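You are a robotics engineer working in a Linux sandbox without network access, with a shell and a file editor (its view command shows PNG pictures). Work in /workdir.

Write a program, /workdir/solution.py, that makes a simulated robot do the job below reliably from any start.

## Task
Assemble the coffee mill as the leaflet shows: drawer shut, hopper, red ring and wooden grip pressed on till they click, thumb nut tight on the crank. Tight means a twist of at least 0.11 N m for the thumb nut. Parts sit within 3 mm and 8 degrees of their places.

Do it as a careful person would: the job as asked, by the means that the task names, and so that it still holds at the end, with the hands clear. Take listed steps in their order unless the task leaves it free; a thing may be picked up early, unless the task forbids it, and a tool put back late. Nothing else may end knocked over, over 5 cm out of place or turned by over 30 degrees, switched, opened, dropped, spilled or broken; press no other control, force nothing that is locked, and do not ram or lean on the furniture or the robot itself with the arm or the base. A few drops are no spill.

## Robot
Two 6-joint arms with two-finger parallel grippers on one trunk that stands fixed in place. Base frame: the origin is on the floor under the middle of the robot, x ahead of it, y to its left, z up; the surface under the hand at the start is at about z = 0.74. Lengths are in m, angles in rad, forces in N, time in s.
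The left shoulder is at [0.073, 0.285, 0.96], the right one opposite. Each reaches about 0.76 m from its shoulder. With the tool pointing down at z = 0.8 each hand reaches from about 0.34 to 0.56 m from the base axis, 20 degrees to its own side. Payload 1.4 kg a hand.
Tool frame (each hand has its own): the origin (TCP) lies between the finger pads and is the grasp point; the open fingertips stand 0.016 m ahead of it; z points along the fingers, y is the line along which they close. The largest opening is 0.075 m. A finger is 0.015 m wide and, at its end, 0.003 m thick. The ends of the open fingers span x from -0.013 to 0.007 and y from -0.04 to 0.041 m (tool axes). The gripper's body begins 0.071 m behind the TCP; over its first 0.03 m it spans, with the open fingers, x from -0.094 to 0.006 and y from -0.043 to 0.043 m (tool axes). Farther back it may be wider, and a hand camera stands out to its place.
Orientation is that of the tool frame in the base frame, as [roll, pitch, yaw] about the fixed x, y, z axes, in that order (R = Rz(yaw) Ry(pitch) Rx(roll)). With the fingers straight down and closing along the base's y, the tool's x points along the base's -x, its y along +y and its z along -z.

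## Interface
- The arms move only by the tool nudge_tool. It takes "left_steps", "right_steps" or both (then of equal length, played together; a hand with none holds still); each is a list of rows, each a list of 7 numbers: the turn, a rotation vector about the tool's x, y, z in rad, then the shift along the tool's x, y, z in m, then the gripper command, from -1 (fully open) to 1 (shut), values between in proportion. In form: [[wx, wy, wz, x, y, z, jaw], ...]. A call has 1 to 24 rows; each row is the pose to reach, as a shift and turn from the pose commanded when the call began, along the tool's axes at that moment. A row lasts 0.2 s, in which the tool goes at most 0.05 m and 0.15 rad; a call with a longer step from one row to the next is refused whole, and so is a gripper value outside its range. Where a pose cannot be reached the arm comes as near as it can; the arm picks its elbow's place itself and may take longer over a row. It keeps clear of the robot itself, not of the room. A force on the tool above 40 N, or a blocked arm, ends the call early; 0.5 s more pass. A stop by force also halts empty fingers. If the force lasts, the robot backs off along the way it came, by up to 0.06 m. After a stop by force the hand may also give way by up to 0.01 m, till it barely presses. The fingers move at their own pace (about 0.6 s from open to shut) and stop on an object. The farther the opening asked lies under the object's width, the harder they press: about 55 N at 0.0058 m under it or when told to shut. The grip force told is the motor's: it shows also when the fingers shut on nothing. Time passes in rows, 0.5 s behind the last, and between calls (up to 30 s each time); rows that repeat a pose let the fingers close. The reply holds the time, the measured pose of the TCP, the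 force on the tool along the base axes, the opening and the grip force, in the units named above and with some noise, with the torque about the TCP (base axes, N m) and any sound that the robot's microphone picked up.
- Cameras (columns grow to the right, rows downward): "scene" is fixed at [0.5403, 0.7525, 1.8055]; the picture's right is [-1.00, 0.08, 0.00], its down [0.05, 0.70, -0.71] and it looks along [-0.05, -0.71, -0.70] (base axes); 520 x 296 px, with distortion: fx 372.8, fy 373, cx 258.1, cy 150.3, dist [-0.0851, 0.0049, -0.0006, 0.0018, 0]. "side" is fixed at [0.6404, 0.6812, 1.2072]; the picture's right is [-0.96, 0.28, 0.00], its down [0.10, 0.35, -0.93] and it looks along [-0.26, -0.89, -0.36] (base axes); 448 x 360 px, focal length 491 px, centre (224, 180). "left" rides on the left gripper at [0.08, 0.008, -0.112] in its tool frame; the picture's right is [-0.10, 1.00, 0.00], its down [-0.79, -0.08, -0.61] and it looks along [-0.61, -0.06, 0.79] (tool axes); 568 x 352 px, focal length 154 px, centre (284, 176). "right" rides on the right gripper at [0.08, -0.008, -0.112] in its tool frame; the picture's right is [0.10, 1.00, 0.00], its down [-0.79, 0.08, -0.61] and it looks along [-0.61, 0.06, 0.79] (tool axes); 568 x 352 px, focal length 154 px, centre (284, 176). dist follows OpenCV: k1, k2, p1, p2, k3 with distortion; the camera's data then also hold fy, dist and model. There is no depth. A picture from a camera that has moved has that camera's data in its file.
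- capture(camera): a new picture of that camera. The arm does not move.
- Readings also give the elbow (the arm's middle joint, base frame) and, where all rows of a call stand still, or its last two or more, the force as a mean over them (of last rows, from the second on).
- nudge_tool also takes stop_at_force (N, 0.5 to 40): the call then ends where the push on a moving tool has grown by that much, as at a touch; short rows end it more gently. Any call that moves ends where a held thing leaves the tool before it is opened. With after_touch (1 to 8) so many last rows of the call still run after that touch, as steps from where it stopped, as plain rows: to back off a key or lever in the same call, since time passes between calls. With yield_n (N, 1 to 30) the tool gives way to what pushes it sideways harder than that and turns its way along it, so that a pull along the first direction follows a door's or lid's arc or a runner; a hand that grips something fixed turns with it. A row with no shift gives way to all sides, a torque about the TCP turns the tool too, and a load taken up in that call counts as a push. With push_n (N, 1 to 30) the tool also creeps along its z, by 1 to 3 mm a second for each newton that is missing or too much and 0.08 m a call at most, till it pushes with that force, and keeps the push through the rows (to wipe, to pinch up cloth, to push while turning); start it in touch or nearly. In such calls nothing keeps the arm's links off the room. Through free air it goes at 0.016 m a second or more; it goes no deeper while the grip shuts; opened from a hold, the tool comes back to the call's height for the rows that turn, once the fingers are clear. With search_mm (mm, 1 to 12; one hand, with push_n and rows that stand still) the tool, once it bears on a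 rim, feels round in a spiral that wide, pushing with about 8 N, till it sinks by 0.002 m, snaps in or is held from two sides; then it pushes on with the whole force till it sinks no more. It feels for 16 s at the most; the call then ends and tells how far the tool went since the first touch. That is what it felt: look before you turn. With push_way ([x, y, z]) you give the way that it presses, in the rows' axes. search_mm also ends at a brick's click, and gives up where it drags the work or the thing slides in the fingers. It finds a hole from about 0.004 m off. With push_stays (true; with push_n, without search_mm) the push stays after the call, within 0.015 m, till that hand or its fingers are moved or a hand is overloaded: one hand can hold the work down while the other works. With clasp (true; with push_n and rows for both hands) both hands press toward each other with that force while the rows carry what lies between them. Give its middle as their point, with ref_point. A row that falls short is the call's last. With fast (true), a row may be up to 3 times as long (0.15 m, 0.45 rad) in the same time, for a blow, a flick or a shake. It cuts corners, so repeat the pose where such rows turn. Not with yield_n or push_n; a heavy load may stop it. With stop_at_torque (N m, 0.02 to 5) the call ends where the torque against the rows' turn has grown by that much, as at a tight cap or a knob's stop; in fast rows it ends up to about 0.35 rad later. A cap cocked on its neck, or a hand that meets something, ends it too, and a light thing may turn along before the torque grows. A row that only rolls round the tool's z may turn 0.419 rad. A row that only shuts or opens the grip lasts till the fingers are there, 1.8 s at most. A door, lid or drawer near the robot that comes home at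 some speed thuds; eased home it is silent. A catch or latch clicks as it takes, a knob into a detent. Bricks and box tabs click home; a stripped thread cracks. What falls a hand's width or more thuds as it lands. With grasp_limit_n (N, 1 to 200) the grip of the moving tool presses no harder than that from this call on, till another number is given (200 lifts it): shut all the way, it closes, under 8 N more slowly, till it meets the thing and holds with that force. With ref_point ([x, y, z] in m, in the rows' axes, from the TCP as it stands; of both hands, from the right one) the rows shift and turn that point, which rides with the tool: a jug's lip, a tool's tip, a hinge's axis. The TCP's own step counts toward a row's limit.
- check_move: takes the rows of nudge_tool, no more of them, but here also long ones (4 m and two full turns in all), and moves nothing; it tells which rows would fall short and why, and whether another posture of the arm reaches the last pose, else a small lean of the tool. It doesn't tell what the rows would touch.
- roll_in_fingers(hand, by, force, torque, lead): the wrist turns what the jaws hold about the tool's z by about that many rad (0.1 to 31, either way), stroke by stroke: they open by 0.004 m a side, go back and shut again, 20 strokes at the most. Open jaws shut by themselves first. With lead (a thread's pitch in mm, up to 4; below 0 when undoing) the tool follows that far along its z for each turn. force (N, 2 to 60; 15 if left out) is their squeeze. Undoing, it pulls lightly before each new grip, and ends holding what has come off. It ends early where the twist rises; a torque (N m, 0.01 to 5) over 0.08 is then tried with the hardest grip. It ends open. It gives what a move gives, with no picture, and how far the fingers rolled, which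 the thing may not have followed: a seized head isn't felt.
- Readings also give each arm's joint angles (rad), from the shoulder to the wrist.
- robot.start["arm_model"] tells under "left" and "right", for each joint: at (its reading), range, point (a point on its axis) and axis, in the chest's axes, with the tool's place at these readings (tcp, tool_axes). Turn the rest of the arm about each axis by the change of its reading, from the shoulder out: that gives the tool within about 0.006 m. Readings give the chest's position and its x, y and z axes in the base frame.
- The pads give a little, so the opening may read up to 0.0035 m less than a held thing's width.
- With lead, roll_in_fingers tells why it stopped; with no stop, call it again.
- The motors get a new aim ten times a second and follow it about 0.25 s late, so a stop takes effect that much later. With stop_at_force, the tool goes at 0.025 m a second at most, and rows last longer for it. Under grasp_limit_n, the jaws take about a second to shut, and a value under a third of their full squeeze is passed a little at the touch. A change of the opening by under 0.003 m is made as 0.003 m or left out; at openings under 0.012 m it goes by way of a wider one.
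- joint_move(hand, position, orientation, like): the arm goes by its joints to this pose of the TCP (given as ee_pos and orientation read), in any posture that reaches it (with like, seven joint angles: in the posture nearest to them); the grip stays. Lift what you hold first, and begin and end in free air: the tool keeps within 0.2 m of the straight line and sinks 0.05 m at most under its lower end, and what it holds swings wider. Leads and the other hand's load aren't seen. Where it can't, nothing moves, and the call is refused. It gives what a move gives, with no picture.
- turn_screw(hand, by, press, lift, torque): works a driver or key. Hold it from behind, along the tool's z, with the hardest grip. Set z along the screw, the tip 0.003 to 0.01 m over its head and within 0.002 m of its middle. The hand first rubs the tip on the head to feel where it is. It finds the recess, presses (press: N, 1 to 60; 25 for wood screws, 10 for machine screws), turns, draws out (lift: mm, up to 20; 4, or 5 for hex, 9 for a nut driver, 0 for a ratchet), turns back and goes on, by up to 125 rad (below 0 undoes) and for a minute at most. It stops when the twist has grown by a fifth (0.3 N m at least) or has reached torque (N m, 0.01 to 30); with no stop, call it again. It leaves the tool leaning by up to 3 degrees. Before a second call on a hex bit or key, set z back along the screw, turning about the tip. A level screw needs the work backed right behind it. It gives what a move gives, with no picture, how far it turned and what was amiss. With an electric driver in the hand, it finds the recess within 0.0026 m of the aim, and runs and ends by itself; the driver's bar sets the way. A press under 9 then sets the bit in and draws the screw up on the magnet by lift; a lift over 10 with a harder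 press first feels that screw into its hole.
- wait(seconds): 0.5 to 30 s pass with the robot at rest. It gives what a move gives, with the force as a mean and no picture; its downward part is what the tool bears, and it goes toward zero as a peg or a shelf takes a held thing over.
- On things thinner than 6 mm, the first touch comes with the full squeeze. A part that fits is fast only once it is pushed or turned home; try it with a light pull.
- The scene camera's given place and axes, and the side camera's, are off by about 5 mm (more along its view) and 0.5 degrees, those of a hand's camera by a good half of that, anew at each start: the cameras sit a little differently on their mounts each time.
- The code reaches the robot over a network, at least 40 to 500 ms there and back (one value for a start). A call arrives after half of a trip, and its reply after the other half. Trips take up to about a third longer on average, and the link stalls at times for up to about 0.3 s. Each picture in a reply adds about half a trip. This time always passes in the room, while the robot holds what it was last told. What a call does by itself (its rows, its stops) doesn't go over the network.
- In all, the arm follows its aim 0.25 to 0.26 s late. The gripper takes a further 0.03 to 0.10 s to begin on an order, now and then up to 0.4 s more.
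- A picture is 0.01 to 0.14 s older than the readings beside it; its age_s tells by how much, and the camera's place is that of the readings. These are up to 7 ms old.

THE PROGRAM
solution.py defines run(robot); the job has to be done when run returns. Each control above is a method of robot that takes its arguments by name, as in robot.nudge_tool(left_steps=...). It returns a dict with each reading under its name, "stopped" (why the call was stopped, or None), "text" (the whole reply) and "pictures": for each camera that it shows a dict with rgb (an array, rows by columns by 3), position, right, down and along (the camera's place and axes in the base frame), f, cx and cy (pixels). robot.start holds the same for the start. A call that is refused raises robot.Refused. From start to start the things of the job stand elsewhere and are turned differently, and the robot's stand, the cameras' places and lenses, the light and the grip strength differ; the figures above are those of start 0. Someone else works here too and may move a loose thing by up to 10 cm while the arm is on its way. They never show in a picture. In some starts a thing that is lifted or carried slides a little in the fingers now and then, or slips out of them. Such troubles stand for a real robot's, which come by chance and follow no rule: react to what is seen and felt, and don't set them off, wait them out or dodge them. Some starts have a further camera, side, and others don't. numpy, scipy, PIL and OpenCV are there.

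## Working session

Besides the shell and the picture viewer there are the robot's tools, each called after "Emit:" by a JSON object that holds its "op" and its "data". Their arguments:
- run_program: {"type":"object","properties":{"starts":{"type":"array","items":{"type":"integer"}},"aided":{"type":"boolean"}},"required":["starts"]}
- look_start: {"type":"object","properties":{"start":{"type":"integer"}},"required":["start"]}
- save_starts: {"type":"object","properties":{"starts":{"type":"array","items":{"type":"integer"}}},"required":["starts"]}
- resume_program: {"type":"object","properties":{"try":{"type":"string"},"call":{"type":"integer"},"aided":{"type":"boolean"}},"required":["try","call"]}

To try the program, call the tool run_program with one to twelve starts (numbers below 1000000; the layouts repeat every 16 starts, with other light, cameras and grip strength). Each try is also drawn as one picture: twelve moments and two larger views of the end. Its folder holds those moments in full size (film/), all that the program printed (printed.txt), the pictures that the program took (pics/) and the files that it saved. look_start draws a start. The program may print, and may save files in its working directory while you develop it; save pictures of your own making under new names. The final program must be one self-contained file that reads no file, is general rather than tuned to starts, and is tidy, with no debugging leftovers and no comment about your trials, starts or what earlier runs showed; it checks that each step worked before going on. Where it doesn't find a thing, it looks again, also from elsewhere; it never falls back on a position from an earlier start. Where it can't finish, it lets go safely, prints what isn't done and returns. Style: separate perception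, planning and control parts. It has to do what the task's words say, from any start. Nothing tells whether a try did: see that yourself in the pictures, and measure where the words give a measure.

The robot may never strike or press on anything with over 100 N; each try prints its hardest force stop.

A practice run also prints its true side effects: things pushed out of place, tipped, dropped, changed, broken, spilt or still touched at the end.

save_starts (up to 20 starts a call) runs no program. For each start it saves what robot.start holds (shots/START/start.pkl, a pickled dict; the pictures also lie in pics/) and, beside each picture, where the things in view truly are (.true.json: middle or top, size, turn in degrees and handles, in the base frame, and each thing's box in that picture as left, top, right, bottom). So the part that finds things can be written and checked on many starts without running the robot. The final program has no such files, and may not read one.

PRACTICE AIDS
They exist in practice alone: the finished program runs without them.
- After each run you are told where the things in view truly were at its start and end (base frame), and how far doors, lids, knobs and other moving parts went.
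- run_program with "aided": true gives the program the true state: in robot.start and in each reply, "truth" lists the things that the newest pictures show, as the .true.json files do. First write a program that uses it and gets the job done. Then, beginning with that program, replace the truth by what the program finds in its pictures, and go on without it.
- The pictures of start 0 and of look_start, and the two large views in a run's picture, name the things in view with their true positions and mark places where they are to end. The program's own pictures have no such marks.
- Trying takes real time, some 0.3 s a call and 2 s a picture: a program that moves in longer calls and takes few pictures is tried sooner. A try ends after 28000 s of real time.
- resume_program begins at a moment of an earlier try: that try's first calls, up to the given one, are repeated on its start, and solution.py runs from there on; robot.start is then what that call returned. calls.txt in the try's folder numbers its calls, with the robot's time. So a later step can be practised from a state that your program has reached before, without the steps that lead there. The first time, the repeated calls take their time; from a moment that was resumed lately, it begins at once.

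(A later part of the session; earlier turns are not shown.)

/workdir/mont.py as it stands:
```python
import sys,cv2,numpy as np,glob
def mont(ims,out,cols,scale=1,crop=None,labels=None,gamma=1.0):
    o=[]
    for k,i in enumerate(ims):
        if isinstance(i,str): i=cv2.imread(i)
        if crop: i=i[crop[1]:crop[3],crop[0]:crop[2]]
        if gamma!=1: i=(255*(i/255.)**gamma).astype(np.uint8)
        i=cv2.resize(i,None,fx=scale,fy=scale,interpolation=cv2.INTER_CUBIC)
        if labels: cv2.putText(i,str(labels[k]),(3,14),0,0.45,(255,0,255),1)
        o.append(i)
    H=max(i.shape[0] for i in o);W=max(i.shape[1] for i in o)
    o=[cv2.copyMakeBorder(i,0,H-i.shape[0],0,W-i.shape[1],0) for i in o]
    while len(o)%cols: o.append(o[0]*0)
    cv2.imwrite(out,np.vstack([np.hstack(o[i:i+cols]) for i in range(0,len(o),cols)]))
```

Emit:
{"op": "run_program", "data": {"starts": [112,113,114,116,117,118,121,125,127,131,132,135]}}

```text
start 112: the program ran to its end; ended at 1837 s after 731 calls; force stops 0; side effects: none; picture: runs/057_start112/film.png
truly, at the start (base frame, m): mill box middle [0.486, -0.109, 0.788], turned -149.0 degrees; grounds drawer middle [0.597, -0.206, 0.762], turned -35.0 degrees; ring burr middle [0.668, 0.031, 0.75], turned -127.0 degrees; burr shaft middle [0.693, -0.119, 0.807], turned -164.0 degrees; crank middle [0.291, -0.205, 0.752], turned 149.0 degrees; bean hopper middle [0.396, -0.322, 0.77], turned -96.0 degrees; grind ring middle [0.39, -0.604, 0.747], turned -175.0 degrees; thumb nut middle [0.426, -0.441, 0.749], turned 17.0 degrees; wooden grip middle [0.379, -0.536, 0.758], turned -66.0 degrees; leaflet middle [0.648, -0.492, 0.873], turned -128.0 degrees
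truly, at the end (base frame, m): mill box middle [0.306, -0.02, 0.788], turned 165.0 degrees; grounds drawer middle [0.312, 0.0, 0.772], turned 165.0 degrees; ring burr middle [0.307, -0.02, 0.834], turned 164.0 degrees; burr shaft middle [0.306, -0.02, 0.86], turned 160.0 degrees; crank middle [0.273, -0.011, 0.912], turned 165.0 degrees; bean hopper middle [0.306, -0.02, 0.855], turned 165.0 degrees; grind ring middle [0.306, -0.02, 0.893], turned -146.0 degrees; thumb nut middle [0.306, -0.02, 0.92], turned 107.0 degrees; wooden grip middle [0.238, -0.002, 0.928], turned 129.0 degrees; leaflet middle [0.648, -0.492, 0.873], turned -128.0 degrees
Setback in trying to tighten the nut: the nut doesn't go over the shaft's end
The mill is assembled.

start 113: the program ran to its end; ended at 1470 s after 707 calls; force stops 0; side effects: none; picture: runs/057_start113/film.png
truly, at the start (base frame, m): mill box middle [0.549, 0.094, 0.788], turned 108.0 degrees; grounds drawer middle [0.624, 0.373, 0.762], turned -154.0 degrees; ring burr middle [0.397, 0.391, 0.75], turned -4.0 degrees; burr shaft middle [0.503, 0.229, 0.807], turned -124.0 degrees; crank middle [0.545, -0.169, 0.752], turned -102.0 degrees; bean hopper middle [0.399, 0.238, 0.77], turned -175.0 degrees; grind ring middle [0.682, 0.218, 0.747], turned -58.0 degrees; thumb nut middle [0.497, -0.124, 0.749], turned 78.0 degrees; wooden grip middle [0.367, 0.121, 0.758], turned 4.0 degrees; shaft block middle [0.503, 0.229, 0.751], turned -124.0 degrees
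truly, at the end (base frame, m): mill box middle [0.3, -0.002, 0.788], turned 45.0 degrees; grounds drawer middle [0.314, -0.017, 0.772], turned 45.0 degrees; ring burr middle [0.3, -0.002, 0.834], turned -133.0 degrees; burr shaft middle [0.3, -0.002, 0.86], turned -46.0 degrees; crank middle [0.324, 0.023, 0.912], turned 45.0 degrees; bean hopper middle [0.3, -0.002, 0.855], turned 45.0 degrees; grind ring middle [0.3, -0.002, 0.893], turned -155.0 degrees; thumb nut middle [0.3, -0.001, 0.92], turned -65.0 degrees; wooden grip middle [0.349, 0.048, 0.927], turned -24.0 degrees; shaft block middle [0.5, 0.23, 0.751], turned -124.0 degrees
Setback in trying to fit the ring: stopped in row 4 (left hand): the held thing left the tool; the commanded pose is now the measured one
Setback in trying to fit the crank: stopped in row 7 (right hand): the held thing left the tool; the commanded pose is now the measured one
The mill is assembled.

start 114: the program ran to its end; ended at 1252 s after 597 calls; force stops 0; side effects: none; picture: runs/057_start114/film.png
truly, at the start (base frame, m): mill box middle [0.567, -0.013, 0.788], turned -73.0 degrees; grounds drawer middle [0.462, 0.35, 0.762], turned 167.0 degrees; ring burr middle [0.41, 0.167, 0.75], turned -133.0 degrees; burr shaft middle [0.625, 0.359, 0.807], turned -61.0 degrees; crank middle [0.491, 0.127, 0.752], turned 116.0 degrees; bean hopper middle [0.526, -0.308, 0.77], turned 74.0 degrees; grind ring middle [0.516, 0.232, 0.747], turned -57.0 degrees; thumb nut middle [0.4, 0.024, 0.749], turned 174.0 degrees; wooden grip middle [0.348, 0.086, 0.758], turned -23.0 degrees
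truly, at the end (base frame, m): mill box middle [0.303, -0.026, 0.788], turned 15.0 degrees; grounds drawer middle [0.309, -0.046, 0.772], turned 15.0 degrees; ring burr middle [0.303, -0.027, 0.834], turned -166.0 degrees; burr shaft middle [0.303, -0.026, 0.86], turned 101.0 degrees; crank middle [0.336, -0.017, 0.912], turned 15.0 degrees; bean hopper middle [0.303, -0.026, 0.855], turned 15.0 degrees; grind ring middle [0.303, -0.026, 0.893], turned 134.0 degrees; wooden grip middle [0.371, -0.007, 0.928], turned -22.0 degrees; shaft block middle [0.62, 0.357, 0.751], turned -61.0 degrees
Setback in trying to fit the hopper: the hopper isn't where it was
Setback in trying to put the grip on: no free path for the right arm
The mill is assembled.

start 116: the program ran to its end; ended at 1531 s after 771 calls; force stops 0; side effects: none; picture: runs/057_start116/film.png
truly, at the start (base frame, m): mill box middle [0.53, -0.003, 0.788], turned -88.0 degrees; grounds drawer middle [0.447, 0.186, 0.762], turned 98.0 degrees; ring burr middle [0.46, 0.307, 0.75], turned -115.0 degrees; burr shaft middle [0.614, 0.134, 0.807], turned -106.0 degrees; crank middle [0.44, -0.232, 0.752], turned 106.0 degrees; bean hopper middle [0.577, -0.263, 0.77], turned 98.0 degrees; grind ring middle [0.354, -0.082, 0.747], turned 65.0 degrees; thumb nut middle [0.745, -0.33, 0.749], turned -114.0 degrees; wooden grip middle [0.417, 0.023, 0.758], turned 68.0 degrees; shaft block middle [0.614, 0.134, 0.751], turned -106.0 degrees
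truly, at the end (base frame, m): mill box middle [0.308, 0.021, 0.788], turned 150.0 degrees; grounds drawer middle [0.318, 0.038, 0.772], turned 150.0 degrees; ring burr middle [0.308, 0.02, 0.834], turned 151.0 degrees; burr shaft middle [0.307, 0.02, 0.86], turned 151.0 degrees; crank middle [0.277, 0.037, 0.912], turned 151.0 degrees; bean hopper middle [0.308, 0.021, 0.855], turned -30.0 degrees; grind ring middle [0.307, 0.021, 0.893], turned -54.0 degrees; thumb nut middle [0.307, 0.021, 0.92], turned -47.0 degrees; wooden grip middle [0.245, 0.054, 0.927], turned -95.0 degrees; shaft block middle [0.611, 0.135, 0.751], turned -106.0 degrees
Setback in trying to stand the box ready: stopped in row 5 (left hand): the held thing left the tool; the commanded pose is now the measured one
Setback in trying to shut the drawer: stopped in row 5 (left hand): the held thing left the tool; the commanded pose is now the measured one
Setback in trying to fit the burr: stopped in row 10 (left hand): the held thing left the tool; the commanded pose is now the measured one
Setback in trying to fit the hopper: the hopper isn't as it was
The mill is assembled.

start 117: the program ran to its end; ended at 881 s after 496 calls; force stops 0; side effects: none; picture: runs/057_start117/film.png
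truly, at the start (base frame, m): mill box middle [0.532, 0.043, 0.788], turned -91.0 degrees; grounds drawer middle [0.517, 0.198, 0.762], turned -86.0 degrees; ring burr middle [0.33, -0.008, 0.75], turned 116.0 degrees; burr shaft middle [0.527, 0.306, 0.807], turned -102.0 degrees; crank middle [0.523, -0.221, 0.752], turned 78.0 degrees; bean hopper middle [0.628, -0.089, 0.77], turned 97.0 degrees; grind ring middle [0.642, 0.105, 0.747], turned 147.0 degrees; thumb nut middle [0.38, -0.208, 0.749], turned -2.0 degrees; wooden grip middle [0.415, -0.097, 0.758], turned 103.0 degrees; shaft block middle [0.527, 0.306, 0.751], turned -102.0 degrees
truly, at the end (base frame, m): mill box middle [0.332, -0.019, 0.803], turned 158.0 degrees; grounds drawer middle [0.517, 0.198, 0.762], turned -86.0 degrees; ring burr middle [0.378, 0.054, 0.759], turned 113.0 degrees; burr shaft middle [0.527, 0.306, 0.807], turned -102.0 degrees; crank middle [0.523, -0.221, 0.752], turned 78.0 degrees; bean hopper middle [0.628, -0.089, 0.77], turned 97.0 degrees; grind ring middle [0.642, 0.105, 0.747], turned 147.0 degrees; thumb nut middle [0.38, -0.208, 0.749], turned -2.0 degrees; wooden grip middle [0.415, -0.097, 0.758], turned 103.0 degrees; shaft block middle [0.527, 0.306, 0.751], turned -102.0 degrees
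Setback in trying to stand the box ready: stopped in row 4 (left hand): the held thing left the tool; the commanded pose is now the measured one
Setback in trying to stand the box ready: the box isn't where it was
Setback in trying to stand the box ready: not found: box
Setback in trying to stand the box ready: not found: box
Setback in trying to stand the box ready: not found: box
Setback in trying to stand the box ready: not found: box
Setback in trying to stand the box ready: not found: box
Setback in trying to stand the box ready: not found: box
Setback in trying to stand the box ready: not found: box
Setback in trying to stand the box ready: not found: box
Setback in trying to stand the box ready: not found: box
Setback in trying to stand the box ready: not found: box
Not done: stand the box ready, find the box's opening, shut the drawer, fit the burr, fit the shaft, fit the hopper, fit the ring, fit the crank, tighten the nut, put the grip on, press the grip home, point the crank

start 118: the program ran to its end; ended at 1562 s after 777 calls; force stops 0; side effects: none; picture: runs/057_start118/film.png
truly, at the start (base frame, m): mill box middle [0.517, -0.078, 0.788], turned -88.0 degrees; grounds drawer middle [0.46, 0.073, 0.762], turned 75.0 degrees; ring burr middle [0.652, 0.258, 0.75], turned -145.0 degrees; burr shaft middle [0.657, 0.11, 0.807], turned -107.0 degrees; crank middle [0.361, -0.063, 0.752], turned -76.0 degrees; bean hopper middle [0.609, -0.22, 0.77], turned 109.0 degrees; grind ring middle [0.323, -0.196, 0.747], turned 166.0 degrees; thumb nut middle [0.483, -0.33, 0.749], turned -76.0 degrees; wooden grip middle [0.563, -0.362, 0.758], turned -155.0 degrees
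truly, at the end (base frame, m): mill box middle [0.301, 0.081, 0.788], turned 164.0 degrees; grounds drawer middle [0.307, 0.101, 0.772], turned 164.0 degrees; ring burr middle [0.301, 0.08, 0.834], turned 164.0 degrees; burr shaft middle [0.301, 0.081, 0.86], turned 160.0 degrees; crank middle [0.268, 0.09, 0.912], turned 164.0 degrees; bean hopper middle [0.301, 0.081, 0.855], turned -16.0 degrees; grind ring middle [0.301, 0.081, 0.893], turned 130.0 degrees; thumb nut middle [0.3, 0.081, 0.92], turned -61.0 degrees; wooden grip middle [0.233, 0.1, 0.928], turned 144.0 degrees; shaft block middle [0.654, 0.111, 0.751], turned -107.0 degrees
Setback in trying to stand the box ready: stopped in row 5 (right hand): the held thing left the tool; the commanded pose is now the measured one
Setback in trying to fit the burr: the burr isn't as it was
Setback in trying to fit the shaft: stopped in row 5 (left hand): the held thing left the tool; the commanded pose is now the measured one
Setback in trying to fit the hopper: the hopper isn't as it was
Setback in trying to tighten the nut: stopped in row 5 (left hand): the held thing left the tool; the commanded pose is now the measured one
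The mill is assembled.

start 121: the program ran to its end; ended at 1521 s after 679 calls; force stops 0; side effects: none; picture: runs/057_start121/film.png
truly, at the start (base frame, m): mill box middle [0.539, 0.009, 0.788], turned 121.0 degrees; grounds drawer middle [0.502, 0.298, 0.762], turned -49.0 degrees; ring burr middle [0.671, 0.034, 0.75], turned 177.0 degrees; burr shaft middle [0.522, 0.175, 0.807], turned -59.0 degrees; crank middle [0.585, -0.373, 0.752], turned -86.0 degrees; bean hopper middle [0.515, -0.228, 0.77], turned -59.0 degrees; grind ring middle [0.348, -0.022, 0.747], turned -157.0 degrees; thumb nut middle [0.537, -0.352, 0.749], turned 48.0 degrees; wooden grip middle [0.334, -0.178, 0.758], turned -51.0 degrees; shaft block middle [0.522, 0.175, 0.751], turned -59.0 degrees
truly, at the end (base frame, m): mill box middle [0.306, 0.076, 0.788], turned 120.0 degrees; grounds drawer middle [0.324, 0.086, 0.772], turned 120.0 degrees; ring burr middle [0.307, 0.076, 0.834], turned 120.0 degrees; burr shaft middle [0.306, 0.076, 0.86], turned -64.0 degrees; crank middle [0.289, 0.106, 0.912], turned 120.0 degrees; bean hopper middle [0.306, 0.076, 0.855], turned 120.0 degrees; grind ring middle [0.306, 0.076, 0.893], turned 180.0 degrees; thumb nut middle [0.306, 0.077, 0.92], turned -90.0 degrees; wooden grip middle [0.271, 0.137, 0.928], turned 159.0 degrees; shaft block middle [0.521, 0.176, 0.751], turned -59.0 degrees
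Setback in trying to stand the box ready: the box isn't where it was
Setback in trying to fit the hopper: the hopper doesn't go home
The mill is assembled.

start 125: the program ran to its end; ended at 1549 s after 719 calls; force stops 0; side effects: none; picture: runs/057_start125/film.png
truly, at the start (base frame, m): mill box middle [0.519, 0.11, 0.788], turned 169.0 degrees; grounds drawer middle [0.34, 0.264, 0.762], turned 46.0 degrees; ring burr middle [0.583, 0.235, 0.75], turned -73.0 degrees; burr shaft middle [0.637, 0.408, 0.807], turned -95.0 degrees; crank middle [0.377, 0.119, 0.752], turned -138.0 degrees; bean hopper middle [0.668, 0.123, 0.77], turned 104.0 degrees; grind ring middle [0.643, -0.056, 0.747], turned -44.0 degrees; thumb nut middle [0.507, -0.069, 0.749], turned -52.0 degrees; wooden grip middle [0.361, 0.035, 0.758], turned -39.0 degrees
truly, at the end (base frame, m): mill box middle [0.303, -0.054, 0.788], turned 60.0 degrees; grounds drawer middle [0.321, -0.064, 0.772], turned 60.0 degrees; ring burr middle [0.303, -0.053, 0.834], turned -120.0 degrees; burr shaft middle [0.303, -0.053, 0.86], turned 148.0 degrees; crank middle [0.32, -0.023, 0.912], turned 61.0 degrees; bean hopper middle [0.303, -0.054, 0.855], turned -120.0 degrees; grind ring middle [0.304, -0.053, 0.893], turned -109.0 degrees; thumb nut middle [0.304, -0.053, 0.92], turned -81.0 degrees; wooden grip middle [0.338, 0.008, 0.927], turned -82.0 degrees; shaft block middle [0.634, 0.407, 0.751], turned -95.0 degrees
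Setback in trying to fit the crank: the crank doesn't go home
The mill is assembled.

start 127: the program ran to its end; ended at 1553 s after 662 calls; force stops 0; side effects: none; picture: runs/057_start127/film.png
truly, at the start (base frame, m): mill box middle [0.603, -0.235, 0.788], turned -147.0 degrees; grounds drawer middle [0.463, -0.074, 0.762], turned -53.0 degrees; ring burr middle [0.688, -0.012, 0.75], turned -86.0 degrees; burr shaft middle [0.745, -0.158, 0.807], turned -166.0 degrees; crank middle [0.447, -0.521, 0.752], turned 153.0 degrees; bean hopper middle [0.431, -0.291, 0.77], turned -158.0 degrees; grind ring middle [0.351, -0.154, 0.747], turned -19.0 degrees; thumb nut middle [0.388, -0.393, 0.749], turned -16.0 degrees; wooden grip middle [0.563, -0.357, 0.758], turned 13.0 degrees
truly, at the end (base frame, m): mill box middle [0.3, -0.027, 0.788], turned 165.0 degrees; grounds drawer middle [0.306, -0.007, 0.772], turned 165.0 degrees; ring burr middle [0.3, -0.026, 0.834], turned -15.0 degrees; burr shaft middle [0.3, -0.027, 0.86], turned 165.0 degrees; crank middle [0.267, -0.019, 0.912], turned 165.0 degrees; bean hopper middle [0.3, -0.027, 0.855], turned 165.0 degrees; grind ring middle [0.3, -0.027, 0.893], turned -42.0 degrees; thumb nut middle [0.299, -0.027, 0.92], turned 63.0 degrees; wooden grip middle [0.232, -0.01, 0.928], turned 164.0 degrees
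Setback in trying to fit the burr: the burr is turned in the fingers
Setback in trying to fit the burr: the burr isn't as it was
Setback in trying to fit the burr: the burr doesn't go home
The mill is assembled.

start 131: the program ran to its end; ended at 1503 s after 703 calls; force stops 0; side effects: none; picture: runs/057_start131/film.png
truly, at the start (base frame, m): mill box middle [0.625, 0.231, 0.788], turned 75.0 degrees; grounds drawer middle [0.351, 0.198, 0.762], turned -172.0 degrees; ring burr middle [0.456, 0.451, 0.75], turned 19.0 degrees; burr shaft middle [0.583, 0.477, 0.807], turned -115.0 degrees; crank middle [0.377, 0.06, 0.752], turned 30.0 degrees; bean hopper middle [0.759, -0.063, 0.77], turned 65.0 degrees; grind ring middle [0.525, 0.369, 0.747], turned -7.0 degrees; thumb nut middle [0.537, -0.051, 0.749], turned -166.0 degrees; wooden grip middle [0.513, -0.191, 0.758], turned -34.0 degrees
truly, at the end (base frame, m): mill box middle [0.305, -0.053, 0.788], turned 45.0 degrees; grounds drawer middle [0.32, -0.067, 0.772], turned 45.0 degrees; ring burr middle [0.306, -0.054, 0.834], turned -135.0 degrees; burr shaft middle [0.305, -0.053, 0.86], turned -135.0 degrees; crank middle [0.329, -0.028, 0.912], turned 46.0 degrees; bean hopper middle [0.305, -0.053, 0.855], turned -135.0 degrees; grind ring middle [0.306, -0.053, 0.893], turned -7.0 degrees; thumb nut middle [0.306, -0.053, 0.92], turned 0.0 degrees; wooden grip middle [0.354, -0.003, 0.928], turned -35.0 degrees; shaft block middle [0.582, 0.476, 0.751], turned -115.0 degrees
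The mill is assembled.

start 132: the program ran to its end; ended at 1439 s after 698 calls; force stops 0; side effects: none; picture: runs/057_start132/film.png
truly, at the start (base frame, m): mill box middle [0.53, -0.003, 0.788], turned -88.0 degrees; grounds drawer middle [0.447, 0.186, 0.762], turned 98.0 degrees; ring burr middle [0.46, 0.307, 0.75], turned -115.0 degrees; burr shaft middle [0.614, 0.134, 0.807], turned -106.0 degrees; crank middle [0.44, -0.232, 0.752], turned 106.0 degrees; bean hopper middle [0.577, -0.263, 0.77], turned 98.0 degrees; grind ring middle [0.354, -0.082, 0.747], turned 65.0 degrees; thumb nut middle [0.745, -0.33, 0.749], turned -114.0 degrees; wooden grip middle [0.417, 0.023, 0.758], turned 68.0 degrees; shaft block middle [0.614, 0.134, 0.751], turned -106.0 degrees
truly, at the end (base frame, m): mill box middle [0.307, 0.024, 0.788], turned -180.0 degrees; grounds drawer middle [0.306, 0.044, 0.772], turned -180.0 degrees; ring burr middle [0.307, 0.023, 0.834], turned -180.0 degrees; burr shaft middle [0.307, 0.023, 0.86], turned 179.0 degrees; crank middle [0.272, 0.023, 0.912], turned 180.0 degrees; bean hopper middle [0.307, 0.024, 0.855], turned -180.0 degrees; grind ring middle [0.306, 0.023, 0.893], turned -30.0 degrees; thumb nut middle [0.306, 0.023, 0.92], turned 32.0 degrees; wooden grip middle [0.237, 0.023, 0.928], turned 69.0 degrees; shaft block middle [0.612, 0.136, 0.751], turned -106.0 degrees
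The mill is assembled.

start 135: the program ran to its end; ended at 1394 s after 703 calls; force stops 0; side effects: none; picture: runs/057_start135/film.png
truly, at the start (base frame, m): mill box middle [0.494, -0.117, 0.788], turned 152.0 degrees; grounds drawer middle [0.769, -0.125, 0.762], turned -127.0 degrees; ring burr middle [0.665, -0.245, 0.75], turned 32.0 degrees; burr shaft middle [0.669, -0.043, 0.807], turned -124.0 degrees; crank middle [0.547, -0.311, 0.752], turned -71.0 degrees; bean hopper middle [0.338, -0.38, 0.77], turned 135.0 degrees; grind ring middle [0.45, -0.273, 0.747], turned 33.0 degrees; thumb nut middle [0.464, -0.548, 0.749], turned -58.0 degrees; wooden grip middle [0.56, -0.415, 0.758], turned -158.0 degrees
truly, at the end (base frame, m): mill box middle [0.331, -0.026, 0.788], turned 134.0 degrees; grounds drawer middle [0.346, -0.012, 0.772], turned 134.0 degrees; ring burr middle [0.331, -0.026, 0.834], turned 133.0 degrees; burr shaft middle [0.331, -0.026, 0.86], turned 43.0 degrees; crank middle [0.307, -0.002, 0.912], turned 134.0 degrees; bean hopper middle [0.331, -0.026, 0.855], turned 135.0 degrees; grind ring middle [0.331, -0.026, 0.893], turned -154.0 degrees; thumb nut middle [0.33, -0.026, 0.92], turned -86.0 degrees; wooden grip middle [0.282, 0.024, 0.927], turned -26.0 degrees
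Setback in trying to shut the drawer: no grasp for the drawer where it was
Setback in trying to shut the drawer: no grasp for the drawer where it was
The mill is assembled.
```

View /workdir/runs/057_start117/film.png

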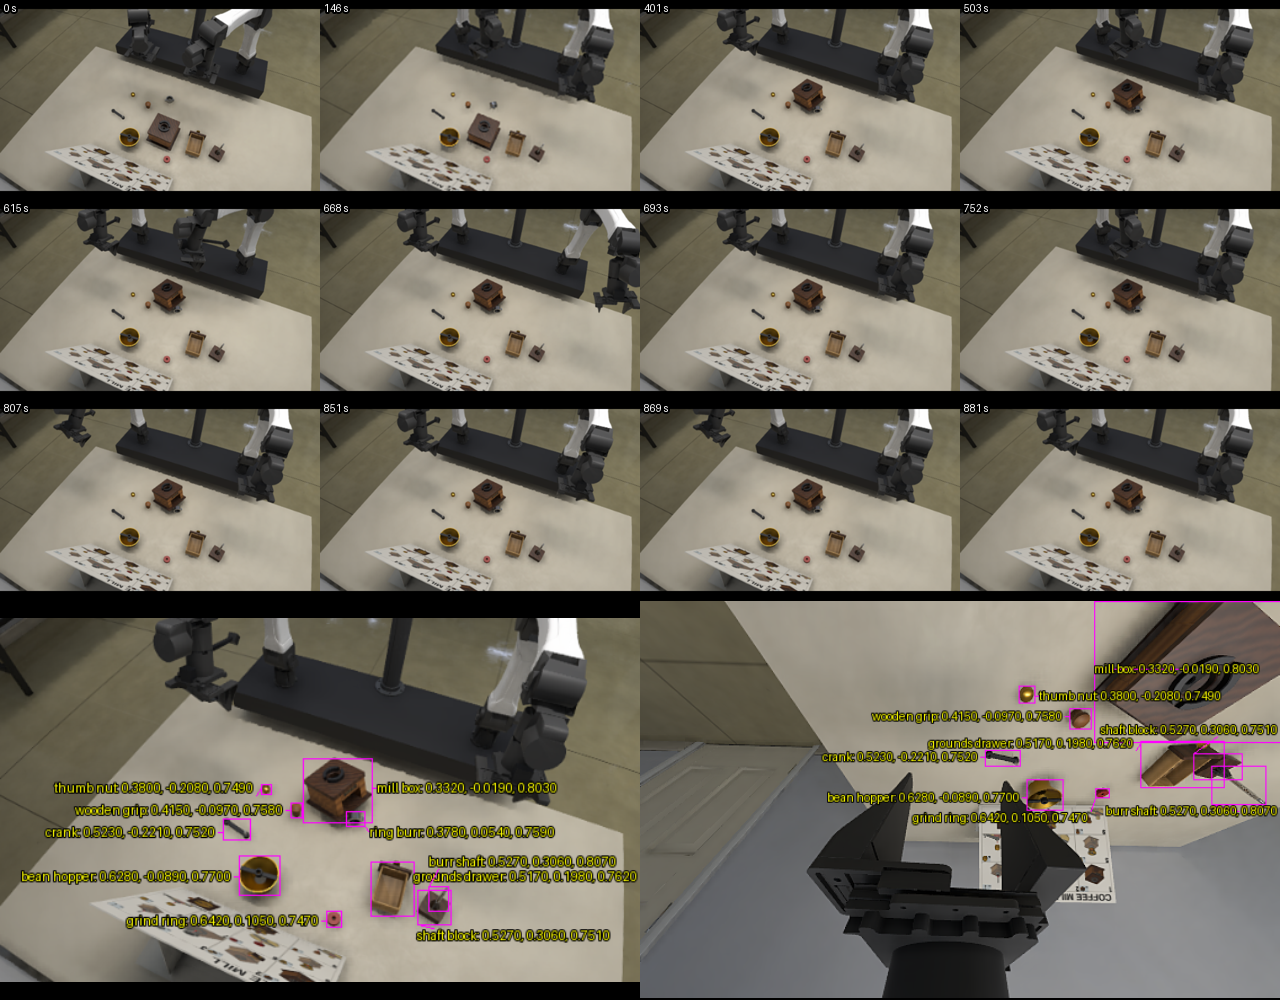

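```bash
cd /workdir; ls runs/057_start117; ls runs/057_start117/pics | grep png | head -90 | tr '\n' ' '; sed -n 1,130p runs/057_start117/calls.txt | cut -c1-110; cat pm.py
```

```text
calls.txt
film
film.png
pics
printed.txt
solution.py
000_left.png 000_right.png 000_scene.png 000_side.png 005_left.png 006_scene.png 008_left.png 011_left.png 013_left.png 014_scene.png 017_right.png 019_scene.png 021_right.png 024_right.png 026_right.png 027_scene.png 029_scene.png 030_side.png 031_left.png 032_right.png 036_left.png 040_left.png 047_left.png 054_scene.png 055_side.png 056_left.png 057_right.png 060_left.png 064_right.png 066_scene.png 067_side.png 070_left.png 071_scene.png 073_left.png 075_left.png 078_left.png 079_scene.png 082_right.png 083_scene.png 085_right.png 087_right.png 090_right.png 091_scene.png 093_scene.png 094_side.png 095_left.png 096_right.png 099_left.png 102_left.png 107_left.png 111_left.png 120_left.png 123_left.png 132_left.png 133_right.png 134_scene.png 135_side.png 137_scene.png 138_side.png 139_left.png 140_right.png 142_left.png 145_right.png 147_scene.png 148_side.png 150_left.png 151_scene.png 153_left.png 155_left.png 157_left.png 158_scene.png 161_right.png 162_scene.png 164_right.png 166_right.png 168_right.png 169_scene.png 171_scene.png 172_side.png 173_left.png 174_right.png 175_scene.png 176_side.png 177_left.png 178_right.png 180_left.png 183_right.png 185_scene.png 186_side.png 188_left.png 1 2.7 s nudge_tool
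2 4.8 s nudge_tool
3 6.6 s nudge_tool
4 6.7 s capture
5 6.8 s capture
6 9.9 s nudge_tool
7 10.0 s capture
8 12.1 s nudge_tool
9 12.2 s capture
10 14.7 s nudge_tool
11 14.8 s capture
12 14.9 s capture
13 18.0 s nudge_tool
14 19.8 s nudge_tool
15 19.9 s capture
16 20.1 s capture
17 23.2 s nudge_tool
18 23.3 s capture
19 25.4 s nudge_tool
20 25.4 s capture
21 27.9 s nudge_tool
22 28.0 s capture
23 28.2 s capture
24 31.3 s nudge_tool
25 31.4 s capture
26 31.5 s capture
27 31.7 s capture
28 31.9 s capture
29 63.1 s nudge_tool
30 66.9 s nudge_tool
31 67.0 s capture
32 71.1 s nudge_tool
33 72.7 s nudge_tool
34 72.8 s capture
35 76.6 s nudge_tool
36 79.0 s nudge_tool
37 80.4 s nudge_tool
38 82.0 s nudge_tool
39 82.2 s capture
40 84.9 s nudge_tool
41 86.5 s nudge_tool
42 87.7 s nudge_tool
43 91.1 s nudge_tool
44 92.6 s nudge_tool
45 92.7 s capture
46 92.8 s capture
47 93.0 s capture
48 93.1 s capture
49 101.7 s nudge_tool
50 101.8 s capture
51 104.3 s nudge_tool
52 108.3 s nudge_tool
53 108.4 s capture
54 112.3 s nudge_tool
55 112.4 s capture
56 112.6 s capture
57 125.1 s nudge_tool
58 125.2 s capture
59 125.3 s capture
60 128.4 s nudge_tool
61 128.5 s capture
62 130.6 s nudge_tool
63 130.7 s capture
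64 133.2 s nudge_tool
65 133.3 s capture
66 133.5 s capture
67 136.6 s nudge_tool
68 138.4 s nudge_tool
69 138.5 s capture
70 138.6 s capture
71 141.7 s nudge_tool
72 141.8 s capture
73 143.9 s nudge_tool
74 144.0 s capture
75 146.5 s nudge_tool
76 146.6 s capture
77 146.7 s capture
78 149.8 s nudge_tool
79 149.9 s capture
80 150.1 s capture
81 150.2 s capture
82 150.4 s capture
83 176.8 s nudge_tool
84 176.8 s capture
85 180.3 s nudge_tool
86 183.3 s nudge_tool
87 183.4 s capture
88 210.9 s nudge_tool
89 214.2 s nudge_tool
90 220.6 s nudge_tool
91 220.7 s capture
92 224.5 s nudge_tool
93 226.2 s nudge_tool
94 226.2 s capture
95 230.1 s nudge_tool
96 233.7 s nudge_tool
97 235.4 s nudge_tool
98 236.8 s nudge_tool
99 238.4 s nudge_tool
100 242.1 s nudge_tool
101 245.7 s nudge_tool
102 245.8 s capture
103 250.9 s nudge_tool
104 251.0 s capture
105 254.8 s nudge_tool
106 258.4 s nudge_tool
107 260.0 s nudge_tool
108 264.8 s nudge_tool
109 266.2 s nudge_tool
110 267.9 s nudge_tool
111 269.7 s nudge_tool
112 269.8 s capture
113 270.6 s capture
114 270.7 s capture
115 270.9 s capture
116 276.2 s nudge_tool
117 276.3 s capture
118 276.4 s capture
119 276.6 s capture
120 276.7 s capture
121 281.0 s nudge_tool
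122 281.1 s capture
123 284.0 s nudge_tool
124 286.4 s nudge_tool
125 286.5 s capture
126 288.8 s nudge_tool
127 288.9 s capture
128 289.1 s capture
129 294.0 s nudge_tool
130 294.1 s capture
import sys,glob
from mont import mont
run,out,cols,scale=sys.argv[1],sys.argv[2],int(sys.argv[3]),float(sys.argv[4])
fs=[]
for a in sys.argv[5:]:
    fs.append(sorted(glob.glob(f'runs/{run}/pics/{int(a[:-1]):03d}_{ {"l":"left","r":"right","s":"scene","d":"side"}[a[-1]] }.png'))[0])
mont(fs,out,cols,scale,labels=sys.argv[5:])
```

```bash
cd /workdir && python pm.py 057_start117 v/a.png 3 0.9 047l 054s 055d 056l 060l 064r 093s 099l 102l 107l 120l 123l 132l 134s 135d
```

```text
(no output)
```

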